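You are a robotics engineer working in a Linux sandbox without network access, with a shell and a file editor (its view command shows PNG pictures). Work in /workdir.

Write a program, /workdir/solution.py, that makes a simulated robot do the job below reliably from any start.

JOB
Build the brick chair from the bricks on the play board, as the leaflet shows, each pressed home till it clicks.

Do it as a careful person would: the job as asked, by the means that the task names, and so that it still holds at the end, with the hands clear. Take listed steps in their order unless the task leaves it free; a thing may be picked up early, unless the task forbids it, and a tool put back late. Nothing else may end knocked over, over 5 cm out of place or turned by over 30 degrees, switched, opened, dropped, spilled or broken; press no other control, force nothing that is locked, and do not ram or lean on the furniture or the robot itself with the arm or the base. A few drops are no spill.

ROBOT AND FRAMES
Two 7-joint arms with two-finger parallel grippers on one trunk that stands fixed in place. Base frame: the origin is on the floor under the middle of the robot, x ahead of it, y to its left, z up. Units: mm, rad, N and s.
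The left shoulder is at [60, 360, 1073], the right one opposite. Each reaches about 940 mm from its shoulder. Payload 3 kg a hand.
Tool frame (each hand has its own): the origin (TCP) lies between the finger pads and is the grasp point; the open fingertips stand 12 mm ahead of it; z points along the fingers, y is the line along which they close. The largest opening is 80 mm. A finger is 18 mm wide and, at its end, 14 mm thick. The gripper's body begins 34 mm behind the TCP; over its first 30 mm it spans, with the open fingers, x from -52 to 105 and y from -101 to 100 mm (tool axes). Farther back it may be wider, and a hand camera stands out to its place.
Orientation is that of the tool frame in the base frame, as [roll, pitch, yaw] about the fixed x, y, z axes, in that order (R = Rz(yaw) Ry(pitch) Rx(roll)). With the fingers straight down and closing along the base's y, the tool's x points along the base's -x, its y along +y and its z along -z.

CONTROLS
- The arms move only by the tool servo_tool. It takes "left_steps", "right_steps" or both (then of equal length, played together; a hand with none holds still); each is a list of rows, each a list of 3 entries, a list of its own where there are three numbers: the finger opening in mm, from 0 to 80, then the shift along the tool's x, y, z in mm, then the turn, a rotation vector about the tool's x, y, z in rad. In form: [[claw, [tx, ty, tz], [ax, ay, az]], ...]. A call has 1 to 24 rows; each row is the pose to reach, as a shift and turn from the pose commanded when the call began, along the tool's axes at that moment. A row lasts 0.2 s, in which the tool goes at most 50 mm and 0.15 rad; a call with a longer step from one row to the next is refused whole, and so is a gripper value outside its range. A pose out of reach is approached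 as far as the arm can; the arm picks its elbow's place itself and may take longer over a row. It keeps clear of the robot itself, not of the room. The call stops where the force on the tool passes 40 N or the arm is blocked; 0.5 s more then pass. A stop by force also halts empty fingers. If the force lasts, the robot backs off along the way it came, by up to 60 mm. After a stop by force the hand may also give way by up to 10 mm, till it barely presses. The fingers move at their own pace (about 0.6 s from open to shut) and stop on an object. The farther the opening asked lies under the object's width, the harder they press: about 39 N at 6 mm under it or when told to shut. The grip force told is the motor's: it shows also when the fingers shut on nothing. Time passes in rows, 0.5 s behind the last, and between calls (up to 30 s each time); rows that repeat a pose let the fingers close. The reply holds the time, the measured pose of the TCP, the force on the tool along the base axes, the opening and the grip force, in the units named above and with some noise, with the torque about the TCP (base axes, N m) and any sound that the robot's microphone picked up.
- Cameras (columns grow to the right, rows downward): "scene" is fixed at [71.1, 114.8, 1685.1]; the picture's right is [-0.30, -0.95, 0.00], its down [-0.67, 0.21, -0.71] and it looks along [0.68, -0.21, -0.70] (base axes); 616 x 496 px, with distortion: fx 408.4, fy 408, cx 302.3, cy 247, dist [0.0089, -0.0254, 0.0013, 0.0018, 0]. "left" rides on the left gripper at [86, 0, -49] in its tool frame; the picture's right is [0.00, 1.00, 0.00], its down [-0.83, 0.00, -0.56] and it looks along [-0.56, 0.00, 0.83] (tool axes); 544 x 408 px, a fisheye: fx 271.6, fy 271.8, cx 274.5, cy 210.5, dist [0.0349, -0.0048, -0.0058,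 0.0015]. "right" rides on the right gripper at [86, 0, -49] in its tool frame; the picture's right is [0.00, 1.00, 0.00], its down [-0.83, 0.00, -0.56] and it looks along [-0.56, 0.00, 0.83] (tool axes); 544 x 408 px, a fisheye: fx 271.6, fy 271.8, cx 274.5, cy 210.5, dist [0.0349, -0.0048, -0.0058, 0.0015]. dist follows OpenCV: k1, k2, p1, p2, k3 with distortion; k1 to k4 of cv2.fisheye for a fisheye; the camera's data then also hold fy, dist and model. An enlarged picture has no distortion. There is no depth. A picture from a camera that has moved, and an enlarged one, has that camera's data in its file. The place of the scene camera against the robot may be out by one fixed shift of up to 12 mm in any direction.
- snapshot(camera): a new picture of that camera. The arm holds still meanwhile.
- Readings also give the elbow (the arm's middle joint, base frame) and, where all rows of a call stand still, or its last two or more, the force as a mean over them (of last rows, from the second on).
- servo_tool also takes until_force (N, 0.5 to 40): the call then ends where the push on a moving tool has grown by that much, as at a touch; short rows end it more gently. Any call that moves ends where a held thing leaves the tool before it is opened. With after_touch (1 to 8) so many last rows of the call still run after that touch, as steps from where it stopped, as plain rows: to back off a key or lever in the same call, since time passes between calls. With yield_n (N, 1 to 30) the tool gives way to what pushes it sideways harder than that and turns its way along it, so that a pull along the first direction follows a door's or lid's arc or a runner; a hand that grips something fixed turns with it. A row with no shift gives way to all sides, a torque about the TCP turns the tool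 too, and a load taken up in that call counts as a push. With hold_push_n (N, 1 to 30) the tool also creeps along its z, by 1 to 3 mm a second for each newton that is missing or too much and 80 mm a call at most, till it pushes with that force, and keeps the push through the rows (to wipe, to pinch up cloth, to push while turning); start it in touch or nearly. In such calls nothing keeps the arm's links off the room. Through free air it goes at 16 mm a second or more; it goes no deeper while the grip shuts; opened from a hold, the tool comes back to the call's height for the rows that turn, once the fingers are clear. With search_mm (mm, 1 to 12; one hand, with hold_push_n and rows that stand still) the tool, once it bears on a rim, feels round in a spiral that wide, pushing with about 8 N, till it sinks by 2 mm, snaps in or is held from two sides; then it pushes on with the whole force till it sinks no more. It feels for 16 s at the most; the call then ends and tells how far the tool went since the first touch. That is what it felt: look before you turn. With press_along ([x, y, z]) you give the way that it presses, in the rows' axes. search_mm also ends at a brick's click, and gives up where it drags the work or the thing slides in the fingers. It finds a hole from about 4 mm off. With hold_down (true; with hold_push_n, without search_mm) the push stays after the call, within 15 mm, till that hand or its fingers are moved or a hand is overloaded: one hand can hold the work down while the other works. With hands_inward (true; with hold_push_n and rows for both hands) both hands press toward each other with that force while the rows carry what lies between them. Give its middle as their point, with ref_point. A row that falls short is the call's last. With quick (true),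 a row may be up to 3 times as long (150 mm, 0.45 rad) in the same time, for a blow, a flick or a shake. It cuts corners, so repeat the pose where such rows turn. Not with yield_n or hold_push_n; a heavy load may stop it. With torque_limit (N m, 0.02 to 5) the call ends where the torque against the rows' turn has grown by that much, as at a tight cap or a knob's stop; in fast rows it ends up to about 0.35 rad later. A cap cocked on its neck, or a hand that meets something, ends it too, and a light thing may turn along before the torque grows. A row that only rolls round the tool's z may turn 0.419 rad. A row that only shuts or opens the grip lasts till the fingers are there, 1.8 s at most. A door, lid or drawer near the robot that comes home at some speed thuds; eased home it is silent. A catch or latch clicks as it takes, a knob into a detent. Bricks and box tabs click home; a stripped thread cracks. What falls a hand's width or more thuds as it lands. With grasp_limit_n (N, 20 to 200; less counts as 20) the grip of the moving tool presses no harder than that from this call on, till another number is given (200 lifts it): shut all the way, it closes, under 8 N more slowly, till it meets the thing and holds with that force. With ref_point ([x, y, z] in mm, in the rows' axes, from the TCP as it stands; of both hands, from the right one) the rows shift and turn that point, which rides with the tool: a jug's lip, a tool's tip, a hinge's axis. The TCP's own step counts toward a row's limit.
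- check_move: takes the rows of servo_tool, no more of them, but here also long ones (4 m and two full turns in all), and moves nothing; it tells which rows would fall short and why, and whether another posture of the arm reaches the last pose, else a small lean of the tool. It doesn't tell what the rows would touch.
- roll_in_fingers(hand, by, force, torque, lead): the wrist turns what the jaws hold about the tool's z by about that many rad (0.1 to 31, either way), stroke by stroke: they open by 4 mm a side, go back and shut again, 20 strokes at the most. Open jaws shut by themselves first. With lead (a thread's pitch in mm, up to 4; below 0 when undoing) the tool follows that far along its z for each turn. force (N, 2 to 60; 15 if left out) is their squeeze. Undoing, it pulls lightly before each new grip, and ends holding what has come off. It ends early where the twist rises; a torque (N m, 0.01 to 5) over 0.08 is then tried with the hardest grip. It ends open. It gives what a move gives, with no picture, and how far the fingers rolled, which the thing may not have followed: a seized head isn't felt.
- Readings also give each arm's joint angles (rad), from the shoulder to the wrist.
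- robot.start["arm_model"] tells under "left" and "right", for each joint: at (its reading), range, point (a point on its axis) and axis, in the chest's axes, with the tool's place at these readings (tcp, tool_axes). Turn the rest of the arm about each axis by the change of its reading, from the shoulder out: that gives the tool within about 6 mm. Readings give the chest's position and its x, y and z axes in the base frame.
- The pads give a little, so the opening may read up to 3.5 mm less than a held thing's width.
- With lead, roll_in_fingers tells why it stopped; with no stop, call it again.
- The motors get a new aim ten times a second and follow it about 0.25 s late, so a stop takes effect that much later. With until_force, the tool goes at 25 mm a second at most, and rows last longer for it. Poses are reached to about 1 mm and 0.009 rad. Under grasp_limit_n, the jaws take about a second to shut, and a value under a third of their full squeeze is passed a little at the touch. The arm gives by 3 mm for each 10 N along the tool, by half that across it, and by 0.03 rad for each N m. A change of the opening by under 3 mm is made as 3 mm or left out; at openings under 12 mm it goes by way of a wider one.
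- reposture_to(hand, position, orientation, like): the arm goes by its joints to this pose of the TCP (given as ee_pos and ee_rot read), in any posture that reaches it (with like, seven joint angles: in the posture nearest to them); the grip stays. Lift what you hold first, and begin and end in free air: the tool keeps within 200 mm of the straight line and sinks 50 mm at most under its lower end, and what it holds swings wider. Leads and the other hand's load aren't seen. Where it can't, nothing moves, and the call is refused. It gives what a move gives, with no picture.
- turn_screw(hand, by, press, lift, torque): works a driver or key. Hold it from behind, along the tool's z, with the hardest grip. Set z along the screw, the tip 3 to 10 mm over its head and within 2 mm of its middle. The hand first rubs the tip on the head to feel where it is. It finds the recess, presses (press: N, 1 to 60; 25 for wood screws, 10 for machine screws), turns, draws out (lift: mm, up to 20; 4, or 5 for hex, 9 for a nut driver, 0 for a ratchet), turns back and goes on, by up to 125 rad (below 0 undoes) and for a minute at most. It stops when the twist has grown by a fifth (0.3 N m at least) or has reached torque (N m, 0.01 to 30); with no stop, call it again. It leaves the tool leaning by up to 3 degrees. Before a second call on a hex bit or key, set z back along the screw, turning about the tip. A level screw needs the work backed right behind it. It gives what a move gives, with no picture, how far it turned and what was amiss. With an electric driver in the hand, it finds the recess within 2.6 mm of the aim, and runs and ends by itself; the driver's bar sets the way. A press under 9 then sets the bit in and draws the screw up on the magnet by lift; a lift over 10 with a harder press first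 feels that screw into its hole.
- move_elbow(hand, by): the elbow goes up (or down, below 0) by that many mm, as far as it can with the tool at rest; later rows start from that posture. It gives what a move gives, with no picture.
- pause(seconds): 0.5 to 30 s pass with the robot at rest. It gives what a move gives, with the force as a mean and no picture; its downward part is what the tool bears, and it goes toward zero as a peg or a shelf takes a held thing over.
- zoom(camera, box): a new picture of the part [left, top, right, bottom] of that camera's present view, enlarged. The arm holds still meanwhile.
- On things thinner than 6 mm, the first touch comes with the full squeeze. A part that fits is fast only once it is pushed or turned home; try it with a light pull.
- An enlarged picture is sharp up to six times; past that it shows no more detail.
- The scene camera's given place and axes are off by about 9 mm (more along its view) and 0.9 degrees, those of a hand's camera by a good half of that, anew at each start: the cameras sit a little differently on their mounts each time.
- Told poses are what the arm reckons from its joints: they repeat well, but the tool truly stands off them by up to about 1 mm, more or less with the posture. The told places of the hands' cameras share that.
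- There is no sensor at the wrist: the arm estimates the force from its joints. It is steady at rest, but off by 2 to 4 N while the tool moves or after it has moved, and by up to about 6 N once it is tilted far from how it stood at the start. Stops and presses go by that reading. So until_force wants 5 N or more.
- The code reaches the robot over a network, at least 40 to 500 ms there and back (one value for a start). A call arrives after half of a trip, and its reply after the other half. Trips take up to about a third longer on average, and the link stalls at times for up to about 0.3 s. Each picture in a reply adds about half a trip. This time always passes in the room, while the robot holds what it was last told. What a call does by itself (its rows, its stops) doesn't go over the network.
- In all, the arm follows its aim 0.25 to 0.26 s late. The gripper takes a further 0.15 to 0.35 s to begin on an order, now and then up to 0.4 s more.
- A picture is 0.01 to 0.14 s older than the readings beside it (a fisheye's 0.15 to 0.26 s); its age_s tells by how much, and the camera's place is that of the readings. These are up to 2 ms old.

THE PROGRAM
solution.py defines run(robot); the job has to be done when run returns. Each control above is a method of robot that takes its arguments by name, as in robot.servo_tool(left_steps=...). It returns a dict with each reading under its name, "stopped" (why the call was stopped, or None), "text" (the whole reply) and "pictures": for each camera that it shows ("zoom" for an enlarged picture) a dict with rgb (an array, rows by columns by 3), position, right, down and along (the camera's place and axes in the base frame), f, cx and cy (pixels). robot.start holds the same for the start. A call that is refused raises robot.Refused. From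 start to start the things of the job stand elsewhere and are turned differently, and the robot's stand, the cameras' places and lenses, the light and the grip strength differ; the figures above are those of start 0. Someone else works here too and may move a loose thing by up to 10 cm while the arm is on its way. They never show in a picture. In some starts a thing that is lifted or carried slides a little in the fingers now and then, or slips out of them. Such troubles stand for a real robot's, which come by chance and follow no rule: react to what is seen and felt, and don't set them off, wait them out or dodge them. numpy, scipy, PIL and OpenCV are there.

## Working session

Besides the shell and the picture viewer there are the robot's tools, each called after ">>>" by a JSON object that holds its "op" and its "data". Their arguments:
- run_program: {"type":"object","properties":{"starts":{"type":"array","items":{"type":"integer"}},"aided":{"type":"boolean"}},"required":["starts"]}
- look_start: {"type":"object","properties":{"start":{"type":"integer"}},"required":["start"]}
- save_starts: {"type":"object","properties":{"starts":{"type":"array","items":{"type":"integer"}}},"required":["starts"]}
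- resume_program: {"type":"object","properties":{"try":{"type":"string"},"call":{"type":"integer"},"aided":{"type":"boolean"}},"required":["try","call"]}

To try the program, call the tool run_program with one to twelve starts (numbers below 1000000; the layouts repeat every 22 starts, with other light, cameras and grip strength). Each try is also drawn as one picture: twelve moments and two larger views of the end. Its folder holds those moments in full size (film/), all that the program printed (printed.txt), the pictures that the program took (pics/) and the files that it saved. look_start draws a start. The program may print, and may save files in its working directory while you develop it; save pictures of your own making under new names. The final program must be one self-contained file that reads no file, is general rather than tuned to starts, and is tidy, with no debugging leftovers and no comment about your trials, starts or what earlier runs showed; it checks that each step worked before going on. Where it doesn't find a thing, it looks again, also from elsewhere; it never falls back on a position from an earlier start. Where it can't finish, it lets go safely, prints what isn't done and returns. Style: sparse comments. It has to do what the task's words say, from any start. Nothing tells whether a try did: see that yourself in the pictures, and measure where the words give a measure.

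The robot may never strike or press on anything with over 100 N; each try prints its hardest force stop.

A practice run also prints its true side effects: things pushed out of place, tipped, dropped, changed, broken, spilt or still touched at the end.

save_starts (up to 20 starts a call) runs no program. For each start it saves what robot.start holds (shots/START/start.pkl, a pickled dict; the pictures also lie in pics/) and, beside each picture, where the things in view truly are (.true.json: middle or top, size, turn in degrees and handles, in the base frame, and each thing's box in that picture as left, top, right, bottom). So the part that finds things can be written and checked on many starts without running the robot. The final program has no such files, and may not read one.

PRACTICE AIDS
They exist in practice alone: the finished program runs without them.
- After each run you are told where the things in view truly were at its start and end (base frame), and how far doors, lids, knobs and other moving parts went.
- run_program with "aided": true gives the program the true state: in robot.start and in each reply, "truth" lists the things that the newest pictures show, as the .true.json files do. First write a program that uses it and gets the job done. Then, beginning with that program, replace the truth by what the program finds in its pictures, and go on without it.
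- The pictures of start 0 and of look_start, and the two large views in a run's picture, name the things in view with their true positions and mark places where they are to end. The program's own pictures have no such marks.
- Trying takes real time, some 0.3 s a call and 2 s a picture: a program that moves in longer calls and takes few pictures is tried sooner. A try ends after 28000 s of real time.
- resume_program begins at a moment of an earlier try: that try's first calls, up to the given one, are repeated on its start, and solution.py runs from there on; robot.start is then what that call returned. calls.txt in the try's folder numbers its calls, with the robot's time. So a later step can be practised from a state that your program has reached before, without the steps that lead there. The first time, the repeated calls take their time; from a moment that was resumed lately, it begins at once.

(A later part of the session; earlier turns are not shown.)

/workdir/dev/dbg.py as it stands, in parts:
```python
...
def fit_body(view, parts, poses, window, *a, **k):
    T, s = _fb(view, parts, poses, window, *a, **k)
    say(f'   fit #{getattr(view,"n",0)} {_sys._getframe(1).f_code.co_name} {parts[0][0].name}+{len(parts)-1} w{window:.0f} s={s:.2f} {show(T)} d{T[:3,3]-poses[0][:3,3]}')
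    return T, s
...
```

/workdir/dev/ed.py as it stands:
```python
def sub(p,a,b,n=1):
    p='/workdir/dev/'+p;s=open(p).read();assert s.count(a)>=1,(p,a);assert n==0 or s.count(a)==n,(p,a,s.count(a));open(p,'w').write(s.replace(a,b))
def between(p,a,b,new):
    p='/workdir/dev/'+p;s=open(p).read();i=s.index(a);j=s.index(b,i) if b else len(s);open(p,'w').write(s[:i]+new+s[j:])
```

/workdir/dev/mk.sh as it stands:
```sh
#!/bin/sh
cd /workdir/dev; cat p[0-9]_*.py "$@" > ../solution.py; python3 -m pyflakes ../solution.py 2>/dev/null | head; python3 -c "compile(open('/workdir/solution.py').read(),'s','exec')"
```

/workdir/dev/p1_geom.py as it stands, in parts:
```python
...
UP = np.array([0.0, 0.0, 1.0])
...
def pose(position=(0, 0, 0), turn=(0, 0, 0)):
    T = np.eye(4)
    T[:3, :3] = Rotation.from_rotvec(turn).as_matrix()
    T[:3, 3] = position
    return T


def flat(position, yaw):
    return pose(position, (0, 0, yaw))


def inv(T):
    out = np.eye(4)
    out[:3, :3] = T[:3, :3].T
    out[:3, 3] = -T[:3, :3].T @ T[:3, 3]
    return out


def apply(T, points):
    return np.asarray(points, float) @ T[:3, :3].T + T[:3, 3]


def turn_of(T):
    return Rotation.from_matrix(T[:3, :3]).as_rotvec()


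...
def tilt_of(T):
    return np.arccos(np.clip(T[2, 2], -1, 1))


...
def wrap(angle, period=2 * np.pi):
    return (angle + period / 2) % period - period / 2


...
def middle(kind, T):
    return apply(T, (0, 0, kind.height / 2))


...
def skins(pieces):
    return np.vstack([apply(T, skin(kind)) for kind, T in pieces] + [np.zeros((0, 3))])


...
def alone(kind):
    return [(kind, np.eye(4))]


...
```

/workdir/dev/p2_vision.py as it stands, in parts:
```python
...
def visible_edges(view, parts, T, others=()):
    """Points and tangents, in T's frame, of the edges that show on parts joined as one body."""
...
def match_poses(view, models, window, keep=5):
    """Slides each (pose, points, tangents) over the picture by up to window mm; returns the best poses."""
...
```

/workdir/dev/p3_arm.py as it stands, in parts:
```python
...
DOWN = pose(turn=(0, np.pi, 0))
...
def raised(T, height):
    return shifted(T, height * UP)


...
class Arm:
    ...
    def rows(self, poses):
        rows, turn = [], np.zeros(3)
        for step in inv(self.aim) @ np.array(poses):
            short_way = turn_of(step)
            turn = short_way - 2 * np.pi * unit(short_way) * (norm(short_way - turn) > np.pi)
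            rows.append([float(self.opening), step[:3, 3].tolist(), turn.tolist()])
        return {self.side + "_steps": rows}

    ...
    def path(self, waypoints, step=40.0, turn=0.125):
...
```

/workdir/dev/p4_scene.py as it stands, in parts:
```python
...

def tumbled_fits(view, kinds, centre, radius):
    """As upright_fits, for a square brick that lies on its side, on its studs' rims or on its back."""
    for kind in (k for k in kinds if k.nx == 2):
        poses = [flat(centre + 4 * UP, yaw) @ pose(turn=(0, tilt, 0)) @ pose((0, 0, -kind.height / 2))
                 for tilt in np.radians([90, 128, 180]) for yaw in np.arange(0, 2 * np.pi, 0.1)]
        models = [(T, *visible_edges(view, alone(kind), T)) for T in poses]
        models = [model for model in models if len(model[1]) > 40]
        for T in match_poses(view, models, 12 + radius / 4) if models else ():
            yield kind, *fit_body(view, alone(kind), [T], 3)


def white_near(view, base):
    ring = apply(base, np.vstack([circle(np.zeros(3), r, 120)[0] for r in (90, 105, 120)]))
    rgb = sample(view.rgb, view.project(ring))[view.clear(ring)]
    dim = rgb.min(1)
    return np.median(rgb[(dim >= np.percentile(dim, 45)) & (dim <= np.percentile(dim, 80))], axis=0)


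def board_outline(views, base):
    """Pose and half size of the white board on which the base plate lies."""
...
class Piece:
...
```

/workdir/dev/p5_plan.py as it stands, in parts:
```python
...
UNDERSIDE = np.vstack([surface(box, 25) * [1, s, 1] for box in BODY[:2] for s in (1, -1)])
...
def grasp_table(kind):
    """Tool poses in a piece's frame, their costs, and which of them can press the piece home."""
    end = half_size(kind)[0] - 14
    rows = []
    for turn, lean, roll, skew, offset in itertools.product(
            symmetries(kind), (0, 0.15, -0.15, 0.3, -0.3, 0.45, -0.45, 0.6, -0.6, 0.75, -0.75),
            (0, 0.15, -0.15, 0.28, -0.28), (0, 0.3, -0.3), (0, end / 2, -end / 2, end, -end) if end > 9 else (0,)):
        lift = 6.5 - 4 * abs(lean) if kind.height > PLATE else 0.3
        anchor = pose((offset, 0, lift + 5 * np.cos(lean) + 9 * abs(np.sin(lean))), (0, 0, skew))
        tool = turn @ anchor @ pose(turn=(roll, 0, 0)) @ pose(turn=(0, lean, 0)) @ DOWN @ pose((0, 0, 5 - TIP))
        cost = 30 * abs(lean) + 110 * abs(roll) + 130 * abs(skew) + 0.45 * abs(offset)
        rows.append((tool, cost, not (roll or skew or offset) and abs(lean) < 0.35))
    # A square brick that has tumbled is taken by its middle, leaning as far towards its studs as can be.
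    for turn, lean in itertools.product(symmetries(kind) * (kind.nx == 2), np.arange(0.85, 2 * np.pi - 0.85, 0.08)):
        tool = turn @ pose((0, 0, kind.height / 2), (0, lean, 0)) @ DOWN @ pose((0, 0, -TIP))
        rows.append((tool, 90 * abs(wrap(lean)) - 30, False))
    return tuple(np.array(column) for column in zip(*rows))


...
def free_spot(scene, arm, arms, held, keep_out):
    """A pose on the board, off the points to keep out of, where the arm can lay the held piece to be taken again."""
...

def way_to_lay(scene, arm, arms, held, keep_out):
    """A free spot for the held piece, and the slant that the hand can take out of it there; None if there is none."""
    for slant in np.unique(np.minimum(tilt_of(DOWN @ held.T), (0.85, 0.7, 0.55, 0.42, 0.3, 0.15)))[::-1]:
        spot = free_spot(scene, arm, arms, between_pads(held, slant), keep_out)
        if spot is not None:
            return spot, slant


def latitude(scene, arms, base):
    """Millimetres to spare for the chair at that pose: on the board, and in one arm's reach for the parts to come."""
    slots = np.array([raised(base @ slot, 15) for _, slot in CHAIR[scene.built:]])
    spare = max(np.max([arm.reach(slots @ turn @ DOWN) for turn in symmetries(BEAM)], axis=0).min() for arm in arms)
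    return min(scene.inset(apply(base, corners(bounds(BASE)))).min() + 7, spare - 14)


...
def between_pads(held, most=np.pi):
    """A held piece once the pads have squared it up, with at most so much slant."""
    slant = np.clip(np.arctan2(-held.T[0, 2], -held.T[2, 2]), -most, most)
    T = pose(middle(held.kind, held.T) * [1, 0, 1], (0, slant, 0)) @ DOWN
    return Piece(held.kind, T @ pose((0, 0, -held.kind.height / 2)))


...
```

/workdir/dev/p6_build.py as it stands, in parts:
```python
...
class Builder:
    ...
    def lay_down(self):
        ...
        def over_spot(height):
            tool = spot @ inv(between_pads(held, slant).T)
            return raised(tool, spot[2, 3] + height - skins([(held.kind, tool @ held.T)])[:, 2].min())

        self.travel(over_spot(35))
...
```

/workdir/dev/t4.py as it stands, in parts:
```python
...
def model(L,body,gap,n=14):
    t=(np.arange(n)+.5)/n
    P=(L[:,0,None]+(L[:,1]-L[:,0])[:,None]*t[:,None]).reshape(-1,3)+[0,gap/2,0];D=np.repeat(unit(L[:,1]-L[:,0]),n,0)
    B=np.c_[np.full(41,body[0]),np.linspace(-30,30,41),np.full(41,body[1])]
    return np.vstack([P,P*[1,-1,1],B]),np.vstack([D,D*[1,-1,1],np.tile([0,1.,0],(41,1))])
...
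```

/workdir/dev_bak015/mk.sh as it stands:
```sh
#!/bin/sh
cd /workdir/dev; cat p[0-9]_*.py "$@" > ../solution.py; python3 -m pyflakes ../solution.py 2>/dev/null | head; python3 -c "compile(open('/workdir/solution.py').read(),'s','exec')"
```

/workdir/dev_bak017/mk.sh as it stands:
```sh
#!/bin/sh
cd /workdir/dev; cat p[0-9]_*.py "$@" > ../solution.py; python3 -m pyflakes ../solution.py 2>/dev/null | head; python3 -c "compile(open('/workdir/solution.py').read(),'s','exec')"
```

```bash
cd /workdir/dev; cat t34.py t35.py t36.py ed.py; cat sim.py | head -120; ls /workdir/runs | tail -30
```

```text
from sim import *
REST=np.radians([0,90,128,180]);EDGE=np.radians([54,116,140])
def rest(kind,c,yaw,tilt,sc):
    T=flat(c,yaw)@pose(turn=(0,tilt,0))@pose((0,0,-kind.height/2))
    return raised(T,sc.ground(c)-apply(T,skin(kind))[:,2].min()-3*(2<tilt<2.5))
def after(s,h):
    p=s.scene.loose[-1];T=s.tool_at@h.T;t=tilt_of(T);k=np.searchsorted(EDGE,t);s.log.append(f'({np.degrees(t):.0f})')
    if k: p.T=rest(p.kind,middle(p.kind,p.T),np.arctan2(T[1,2],T[0,2]),REST[k],s.scene);p.laid=False
lg=Sim.let_go
def let_go(s,o): s.tool_at=s.arm.tool;lg(s,o)
Sim.let_go=let_go
def prep(b,rng):
    b.after_lay=after
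    for kind in (LEG,POST):
        p=rng.choice([p for p in b.scene.loose if p.kind is kind]);k=rng.integers(1,4)
        p.T=rest(kind,middle(kind,p.T),rng.uniform(0,6.3),REST[k],b.scene);b.log.append(f'{kind.name[0]}{np.degrees(REST[k]):.0f}')
for seed in eval(sys.argv[1]): go(seed,'same',prep)
from d import *
# collect zooms that show a tumbled brick
cases=[]
for r in sorted(glob.glob('/workdir/runs/018_start*')):
    run=r.split('/')[-1];D=dump(run)
    calls={}
    for l in open(r+'/log.txt'):
        m=re.match(r'   fit #(\d+) (\w+)',l)
        if m: calls.setdefault(int(m[1]),m[2])
    for d in D['views']:
        if d['dist'] is not None or not d['truth'] or not d['state'] or calls.get(d['n']) not in('upright_fits','locate'): continue
        v=view_of(d)
        for t in d['truth']:
            if 'two-by-two' in t['name'] and norm(v.project(np.array(t['centre']))-v.size/2)<v.size.min()*.22:
                cases.append((run,calls[d['n']],t,d))
pickle.dump(cases,open('/tmp/cases.pkl','wb'))
print(len(cases),Counter((c[1],c[2]['name'][0],round(c[2]['tilt']/45)*45) for c in cases))
from d import *
import v as vv
cases=[c for c in pickle.load(open('/tmp/cases.pkl','rb')) if c[1]=='upright_fits']
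rng=np.random.default_rng(0);bad=[];R=[]
for i,(run,_,t,d) in enumerate(cases):
    if t['tilt']<50 and i%6: continue
    v=view_of(d);sc,_=scene_of(d['state']);kind=LEG if 'brown' in t['name'] else POST;c=np.array(t['centre'],float)
    centre=v.at_height(v.size/2,sc.board[2,3]+10)+2*UP
    u=max(upright_fits(v,[kind],centre,24),key=lambda f:f[2]);w=max(tumbled_fits(v,[kind],centre,24),key=lambda f:f[2])
    f=lambda x:(round(x[2],2),round(np.degrees(tilt_of(x[1]))),round(norm(middle(kind,x[1])-c)),round(sc.misfit(kind,x[1])))
    R.append((t['tilt'],kind.name[0],run[-2:],d['n'],f(u),f(w)))
for r in sorted(R): 
    if r[0]<50 or r[4][0]>.5 or r[5][0]<.7 or abs(r[5][1]-r[0])>8 or r[5][2]>6: print(*[str(x).replace('np.float64','') for x in r])
print(len(R))
def sub(p,a,b,n=1):
    p='/workdir/dev/'+p;s=open(p).read();assert s.count(a)>=1,(p,a);assert n==0 or s.count(a)==n,(p,a,s.count(a));open(p,'w').write(s.replace(a,b))
def between(p,a,b,new):
    p='/workdir/dev/'+p;s=open(p).read();i=s.index(a);j=s.index(b,i) if b else len(s);open(p,'w').write(s[:i]+new+s[j:])
from d import *
import os
def states():
    f='/tmp/states.pkl'
    if os.path.exists(f): return pickle.load(open(f,'rb'))
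    S={}
    for r in sorted(glob.glob('/workdir/runs/01[5-9]_start*')+glob.glob('/workdir/runs/02*_start*')):
        try: D=dump(r.split('/')[-1])
        except Exception: continue
        st=[v['state'] for v in D['views'] if v['state'] and v['state']['built']==1 and len(v['state']['loose'])==14]
        if st: S[int(r.split('start')[1])]=st[0]
    pickle.dump(S,open(f,'wb'));return S
class SimArm(Arm):
    def call(s,c,**k): return {}
    def play(s,poses,**k):
        s.aim=s.tool=poses[-1];s.gap=max(s.opening,WIDTH-.6) if s.opening==0 else s.opening
    def can_do(s,p): return True
    def reposture(s,g): s.aim=s.tool=g
class Dead(Exception): pass
class Sim(Builder):
    def __init__(s,n,scene):
        r=R0(n);s.arms=[SimArm(r,'left'),SimArm(r,'right')];s.arm=s.arms[0];s.scene=scene
        s.held,s.to_press,s.keep_out,s.unsure_at=None,False,(),None;s.log=[]
        for a in s.arms: a.aim=a.tool=a.parking
    def search(s):
        s.unsure_at=None;s.log.append('S')
        if s.log[-5::2]==['S']*3: raise Dead(s.log[-2])
    def locate(s,p): return True
    def measure_held(s): return True
    def take_aim(s,slot): return s.scene.base.T@slot@inv(s.held.T)
    def press_home(s,goal,*a,**k): s.arm.aim=s.arm.tool=goal;s.arm.clicks+=1;s.log.append(str(s.scene.built));return 0
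    def astray(s,*a): return 0,0
    def lift_off(s): return True
    def lay_down(s):
        h=s.held;Builder.lay_down(s);s.log.append('L'+h.kind.name[0]+str(h.kind.nx))
        if s.after_lay: s.after_lay(s,h)
    after_lay=None
    def draw_along(s,hold,shift):
        p=hold.piece;s.log.append('D'+p.kind.name[0]+str(p.kind.nx));p.T=shifted(p.T,shift)
        if not tumbled(p.T):
            c=p.T[:3,3];lvl=flat(np.r_[c[:2],s.scene.ground(c)],yaw_of(p.T))
            if tilt_of(p.T)>.06: p.T=lvl
        s.arm.aim=s.arm.tool=raised(shifted(hold.tool,shift),65)
ARMS=arms_of(0)
def far(p,T): return max(a.reach(downward(apply(T,q)+10*UP,0,.6*unit(np.cross(T[:3,3]-a.shoulder,UP)))) for a in ARMS for q in top_points(p.kind))<12
def scatter(sc,rng,keep_base=False):
    ps=[sc.base]+sorted(sc.loose,key=lambda p:-p.kind.nx);done=[]
    for p in ps:
        for _ in range(3000):
            T=flat(apply(sc.board,(*(rng.uniform(-1,1,2)*sc.half),0)),rng.uniform(0,6.3))
            if sc.inset(apply(T,corners(bounds(p.kind)))).min()>4 and not far(p,T) and (not done or apart(skins(done),[(p.kind,T)])>10 and apart(skins([(p.kind,T)]),done)>10): break
        p.T=T;done.append((p.kind,T))
def disturb(sc,rng,p=None):
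    p=p or rng.choice([sc.base]*3+sc.loose)
    for _ in range(200):
        a=rng.uniform(0,6.3);T=shifted(p.T,rng.uniform(40,100)*np.array([np.cos(a),np.sin(a),0]))@flat((0,0,0),rng.uniform(-.5,.5))
        c=apply(T,corners(bounds(p.kind)));ins=sc.inset(c);loc=apply(inv(sc.board),c)
        if ins.max()<0: T[2,3]=sc.board[2,3]-9
        elif sc.inset(T[:3,3])<8: continue
        side=np.sign((inv(sc.board)@[0,0,0,1])[1])
        if (side*loc[:,1]).max()>sc.half[1]+30 or len(sc.clutter) and apart(sc.clutter[sc.clutter[:,2]<T[2,3]+40],[(p.kind,T)])<3: continue
        o=sc.pieces(p)
        if far(p,T): continue
        if apart(skins(o),[(p.kind,T)])>1 and apart(skins([(p.kind,T)]),o)>1: p.T=T;return
def make(seed,mode):
    S={k:v for k,v in states().items() if k!=12};rng=np.random.default_rng(seed);n=sorted(S)[seed%len(S)];sc,_=scene_of(S[n])
    if mode!='same':
        M=pose((*rng.uniform(-3,3,2),0));sc.board=M@sc.board;sc.clutter=apply(M,sc.clutter)
        for p in [sc.base]+sc.loose: p.T=M@p.T
        if mode=='new': scatter(sc,rng)
        for _ in range(2): disturb(sc,rng)
    return n,Sim(n,sc),rng
def go(seed,mode,prep=None):
    n,b,rng=make(seed,mode);t=time.time();res='ok'
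    import v as vv;vv.print=lambda *a:b.log.append('['+str(a[-1])+']')
    if prep: prep(b,rng)
    try:
        for _ in LEAFLET: b.add_part()
    except (Trouble,Dead) as e: res='FAIL '+str(e)
    print(mode,seed,'st',n,res,f'{time.time()-t:.0f}s',' '.join(b.log)[:260 if res=='ok' else 420],flush=True)
    if res!='ok': s=b.scene;pickle.dump((n,dict(base=s.base.T,board=s.board,half=s.half,built=s.built,loose=[(KINDS.index(p.kind),p.T) for p in s.loose],held=None,clutter=s.clutter)),open(f'/tmp/fail_{mode}_{seed}.pkl','wb'))
    return b
if __name__=='__main__':
    for seed in eval(sys.argv[2]): go(seed,sys.argv[1])
016_start15
016_start16
016_start17
016_start19
016_start20
016_start3
016_start48
016_start5
016_start7
016_start8
017_start56
017_start57
017_start58
017_start59
017_start60
017_start62
017_start63
017_start65
017_start66
017_start67
017_start68
017_start78
018_start57
018_start59
018_start60
018_start62
018_start65
018_start66
018_start67
018_start68
```

```bash
cd /workdir/dev; cat > /tmp/e.py <<'EOF'
import sys; sys.path.insert(0,'/workdir/dev')
from ed import *
between('p4_scene.py','def tumbled_fits','def white_near','''def tumbled_fits(view, kinds, centre, radius):
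    """As upright_fits, for a square brick that lies on its side, on its studs' rims or on its back."""
    def match(kind, middles, window, keep):
        poses = [T @ pose((0, 0, -kind.height / 2)) for T in middles]
        models = [(T, *visible_edges(view, alone(kind), T)) for T in poses]
        models = [model for model in models if len(model[1]) > 40]
        return match_poses(view, models, window, keep) if models else []

    for kind in (k for k in kinds if k.nx == 2):
        level = [flat(centre + 4 * UP, yaw) @ pose(turn=(0, tilt, 0))
                 for tilt in np.radians([90, 128, 180]) for yaw in np.arange(0, 2 * np.pi, 0.1)]
        for rough in match(kind, level, 12 + radius / 4, 4):
            leaning = [pose(middle(kind, rough), slope) @ flat((0, 0, 0), yaw) @ pose(turn=turn_of(rough))
                       for slope in SLOPES for yaw in (0, -0.12, 0.12)]
            for T in [rough, *match(kind, leaning, 6, 2)]:
                yield kind, *fit_body(view, alone(kind), [T], 3)


''')
sub('p5_plan.py','''        rows.append((tool, 90 * abs(wrap(lean)) - 30, False))''','''        rows.append((tool, 90 * abs(wrap(lean)) - 30 + 38 * (lean > np.pi), False))''')
between('p5_plan.py','def way_to_lay','def latitude','''def as_laid(held, slant):
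    """The held piece as it will stand, upright and on the same ground, once laid down with the hand at that slant."""
    T = between_pads(held, slant).T
    return Piece(held.kind, T @ pose(skins([(held.kind, inv(T) @ held.T)])[:, 2].min() * UP))


def way_to_lay(scene, arm, arms, held, keep_out):
    """A free spot for the held piece, and the slant that the hand can take out of it there; None if there is none."""
    for slant in np.unique(np.minimum(tilt_of(DOWN @ held.T), np.arange(0.1, 0.95, 0.08)))[::-1]:
        laid = as_laid(held, slant)
        if apply(inv(laid.T), UNDERSIDE)[:, 2].min() > 4:
            spot = free_spot(scene, arm, arms, laid, keep_out)
            if spot is not None:
                return spot, slant


''')
sub('p6_build.py','''            tool = spot @ inv(between_pads(held, slant).T)
            return raised(tool, spot[2, 3] + height - skins([(held.kind, tool @ held.T)])[:, 2].min())
''','''            return raised(spot @ inv(as_laid(held, slant).T), height)
''')
EOF
python3 /tmp/e.py; ./mk.sh; cat v.py | head -20; export OMP_NUM_THREADS=1; (python3 t34.py 'range(10)' > /tmp/s2.txt 2>&1 &); ls /tmp/cases.pkl; time python3 t36.py
```

```text
import sys,pickle,json,glob,time
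from PIL import Image
for f in sorted(glob.glob('/workdir/dev/p[0-9]_*.py')): exec(compile(open(f).read(),f,'exec'))
from m import sheet,truth,load
np.set_printoptions(precision=2,suppress=True,linewidth=200)
def kind_of(t):
    return [k for k in KINDS if k.colour in t['name'] and sorted([k.nx*16,k.ny*16])==sorted(t['size'][:2]) and abs(k.height+4.2-t['size'][2])<2][0]
def true_pose(t):
    k=kind_of(t); y=np.radians(t['yaw'])+(np.pi/2 if k is BASE else 0)
    return flat(np.array(t['centre'])-[0,0,(k.height+STUD_H)/2],y)
def draw(view,items,up=1,col=(0,255,255)):
    im=np.clip(view.rgb*min(2.0,230/np.percentile(view.rgb,98)),0,255).astype('uint8')
    im=cv2.resize(im,None,fx=up,fy=up,interpolation=cv2.INTER_CUBIC)
    for pts in items:
        for u in (view.project(pts)+.5)*up-.5:
            if 0<=u[0]<im.shape[1]-1 and 0<=u[1]<im.shape[0]-1: im[int(u[1]+.5),int(u[0]+.5)]=col; 
            if up>1 and 0<=u[0]<im.shape[1]-2 and 0<=u[1]<im.shape[0]-2: im[int(u[1]):int(u[1])+2,int(u[0]):int(u[0])+2]=col
    return im
def hyps(view,kind,c,tilts=((0,0),),n=None):
    out=[]
/tmp/cases.pkl
0 b 57 63 ((0.76), 1, 4, 2) ((0.58), 131, 24, 3)
0 b 59 62 ((0.77), 1, 4, 0) ((0.57), 179, 4, 5)
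0 b 62 61 ((0.84), 0, 4, 0) ((0.6), 179, 3, 4)
0 y 57 55 ((0.88), 0, 2, 3) ((0.67), 180, 2, 2)
0 y 66 56 ((0.85), 0, 3, 1) ((0.64), 180, 4, 6)
0 y 66 68 ((0.86), 1, 0, 1) ((0.64), 179, 1, 2)
0 y 68 57 ((0.85), 0, 4, 0) ((0.63), 180, 4, 4)
14 b 65 64 ((0.76), 14, 2, 2) ((0.51), 130, 27, 6)
14 y 60 67 ((0.84), 14, 3, 1) ((0.66), 166, 3, 3)
18 b 65 331 ((0.8), 17, 2, 2) ((0.63), 91, 25, 11)
18 b 65 372 ((0.8), 17, 5, 1) ((0.58), 163, 4, 5)
18 y 60 57 ((0.84), 18, 6, 1) ((0.59), 162, 4, 4)
18 y 67 73 ((0.85), 17, 1, 1) ((0.6), 167, 1, 4)
19 y 60 276 ((0.88), 19, 2, 5) ((0.63), 161, 2, 9)
19 y 67 57 ((0.77), 20, 4, 1) ((0.48), 130, 25, 6)
90 y 68 390 ((0.32), 9, 26, 19) ((0.69), 90, 2, 0)
166 b 65 117 ((0.54), 14, 2, 1) ((0.95), 166, 2, 6)
166 b 65 231 ((0.51), 15, 2, 1) ((0.91), 166, 2, 5)
166 b 65 349 ((0.51), 14, 2, 0) ((0.9), 166, 2, 5)
166 b 65 360 ((0.51), 15, 1, 1) ((0.9), 166, 1, 6)
166 b 65 465 ((0.53), 14, 2, 0) ((0.91), 166, 2, 5)
176 b 68 101 ((0.54), 4, 2, 0) ((0.84), 176, 2, 9)
180 b 57 134 ((0.52), 0, 2, 6) ((0.85), 180, 2, 2)
180 b 57 190 ((0.56), 0, 3, 7) ((0.88), 180, 3, 3)
180 b 62 151 ((0.51), 1, 2, 4) ((0.91), 180, 2, 0)
180 b 62 180 ((0.52), 1, 2, 4) ((0.91), 179, 2, 0)
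180 b 62 272 ((0.53), 0, 2, 5) ((0.92), 180, 2, 1)
180 b 66 95 ((0.51), 1, 2, 2) ((0.88), 179, 2, 2)
180 b 67 121 ((0.53), 0, 2, 3) ((0.88), 180, 2, 1)
180 b 67 147 ((0.54), 1, 2, 3) ((0.89), 179, 3, 2)
180 b 67 446 ((0.53), 0, 3, 3) ((0.88), 180, 3, 1)
180 b 68 120 ((0.6), 1, 3, 4) ((0.94), 180, 3, 0)
180 y 57 422 ((0.54), 1, 2, 6) ((0.88), 180, 2, 2)
180 y 59 207 ((0.51), 0, 4, 4) ((0.92), 180, 4, 1)
180 y 59 356 ((0.53), 1, 4, 3) ((0.92), 180, 4, 1)
180 y 59 429 ((0.53), 0, 3, 3) ((0.9), 180, 3, 1)
180 y 59 489 ((0.52), 0, 3, 3) ((0.89), 180, 3, 0)
180 y 62 399 ((0.52), 1, 4, 4) ((0.89), 180, 4, 0)
180 y 62 456 ((0.54), 0, 4, 4) ((0.92), 180, 3, 0)
180 y 62 485 ((0.54), 1, 3, 4) ((0.91), 180, 3, 0)
180 y 62 514 ((0.54), 0, 3, 5) ((0.91), 180, 3, 1)
180 y 62 546 ((0.54), 0, 2, 4) ((0.92), 180, 2, 0)
180 y 62 569 ((0.52), 0, 2, 5) ((0.91), 180, 2, 1)
180 y 67 233 ((0.54), 0, 2, 4) ((0.92), 180, 2, 0)
180 y 67 264 ((0.53), 0, 2, 3) ((0.9), 180, 2, 1)
180 y 67 292 ((0.55), 0, 2, 2) ((0.92), 180, 2, 1)
180 y 67 322 ((0.54), 0, 2, 3) ((0.91), 180, 2, 1)
180 y 68 284 ((0.53), 0, 3, 5) ((0.89), 180, 3, 0)
180 y 68 312 ((0.54), 0, 3, 5) ((0.92), 180, 3, 1)
180 y 68 342 ((0.54), 0, 1, 5) ((0.9), 180, 1, 0)
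180 y 68 370 ((0.57), 0, 1, 4) ((0.92), 179, 1, 0)
103
real	1m49.014s
user	1m47.202s
sys	0m0.885s
```

```bash
cd /workdir/dev; cat lg.py; for r in /workdir/runs/017_start*; do echo $r $(tail -1 $r/log.txt); done; cat /tmp/s2.txt; ./mk.sh dbg.py
```

```text
import sys,re,numpy as np
for run in sys.argv[1:]:
    out=[];last=''
    for l in open(f'/workdir/runs/{run}/log.txt'):
        w=l.split()
        if l.startswith('> pick'):
            m=re.search(r'G\((\w+) (\w+) \w+ \[([^]]*)\] y\S+ t\[([^]]*)\] (\w+) cost (\d+).*lean \[([^]]*)\]',l);t=np.array(m[4].split(),float);ln=np.hypot(*np.array(m[7].split(),float))
            out.append(f'pick:{m[1][0]}{m[2][-1]}{m[5][0]}(c{m[6]},lean{ln:.0f})')
        elif l.startswith('> '): out.append({'search':'S','lay_down':'lay','mount':'M','press_home':'p','lift_off':'^','finish_part':'F'+w[3].strip(',') if len(w)>3 else '','clear_away':'','survey':''}.get(w[1],w[1]))
        elif l.startswith('!!'): out.append('['+l[3:].strip().replace('Trying again: ','')[:70]+']')
        elif l.startswith(('END','Trace')): out.append(l.strip())
    s=' '.join(o for o in out if o);s=re.sub(r'( S){3,}',lambda m:f' S*{len(m[0])//2}',s)
    print(run,s,'\n')
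/workdir/runs/017_start56 END built 15 cpu 102 wall 1212
/workdir/runs/017_start57 END built 15 cpu 114 wall 1157
/workdir/runs/017_start58 END built 15 cpu 87 wall 961
/workdir/runs/017_start59 END built 15 cpu 116 wall 1666
/workdir/runs/017_start60 END built 15 cpu 86 wall 1828
/workdir/runs/017_start62 END built 15 cpu 142 wall 1293
/workdir/runs/017_start63 END built 1 cpu 54 wall 300
/workdir/runs/017_start65 END built 15 cpu 108 wall 994
/workdir/runs/017_start66 END built 13 cpu 177 wall 1869
/workdir/runs/017_start67 END built 15 cpu 169 wall 2025
/workdir/runs/017_start68 END built 15 cpu 81 wall 950
/workdir/runs/017_start78 END built 15 cpu 113 wall 2054
same 0 st 1 ok 60s b128 y90 1 2 3 Lb2 (57) Lb2 (25) 4 Ly2 (38) Lo6 (0) Do6 Lo6 (0) 5 6 7 8 9 10 11 12 13 14
same 1 st 3 ok 44s b128 y90 Dg8 1 2 3 Lr6 (0) Lb2 (57) Lb2 (29) 4 Ly2 (29) Ly2 (0) Dr6 Ly8 (0) 5 6 7 8 9 10 11 12 13 14
same 2 st 5 ok 15s b90 y180 1 2 3 Lb2 (15) 4 Ly2 (103) Ly8 (0) Ly2 (15) 5 6 7 Lo6 (0) 8 9 10 11 12 13 14
```

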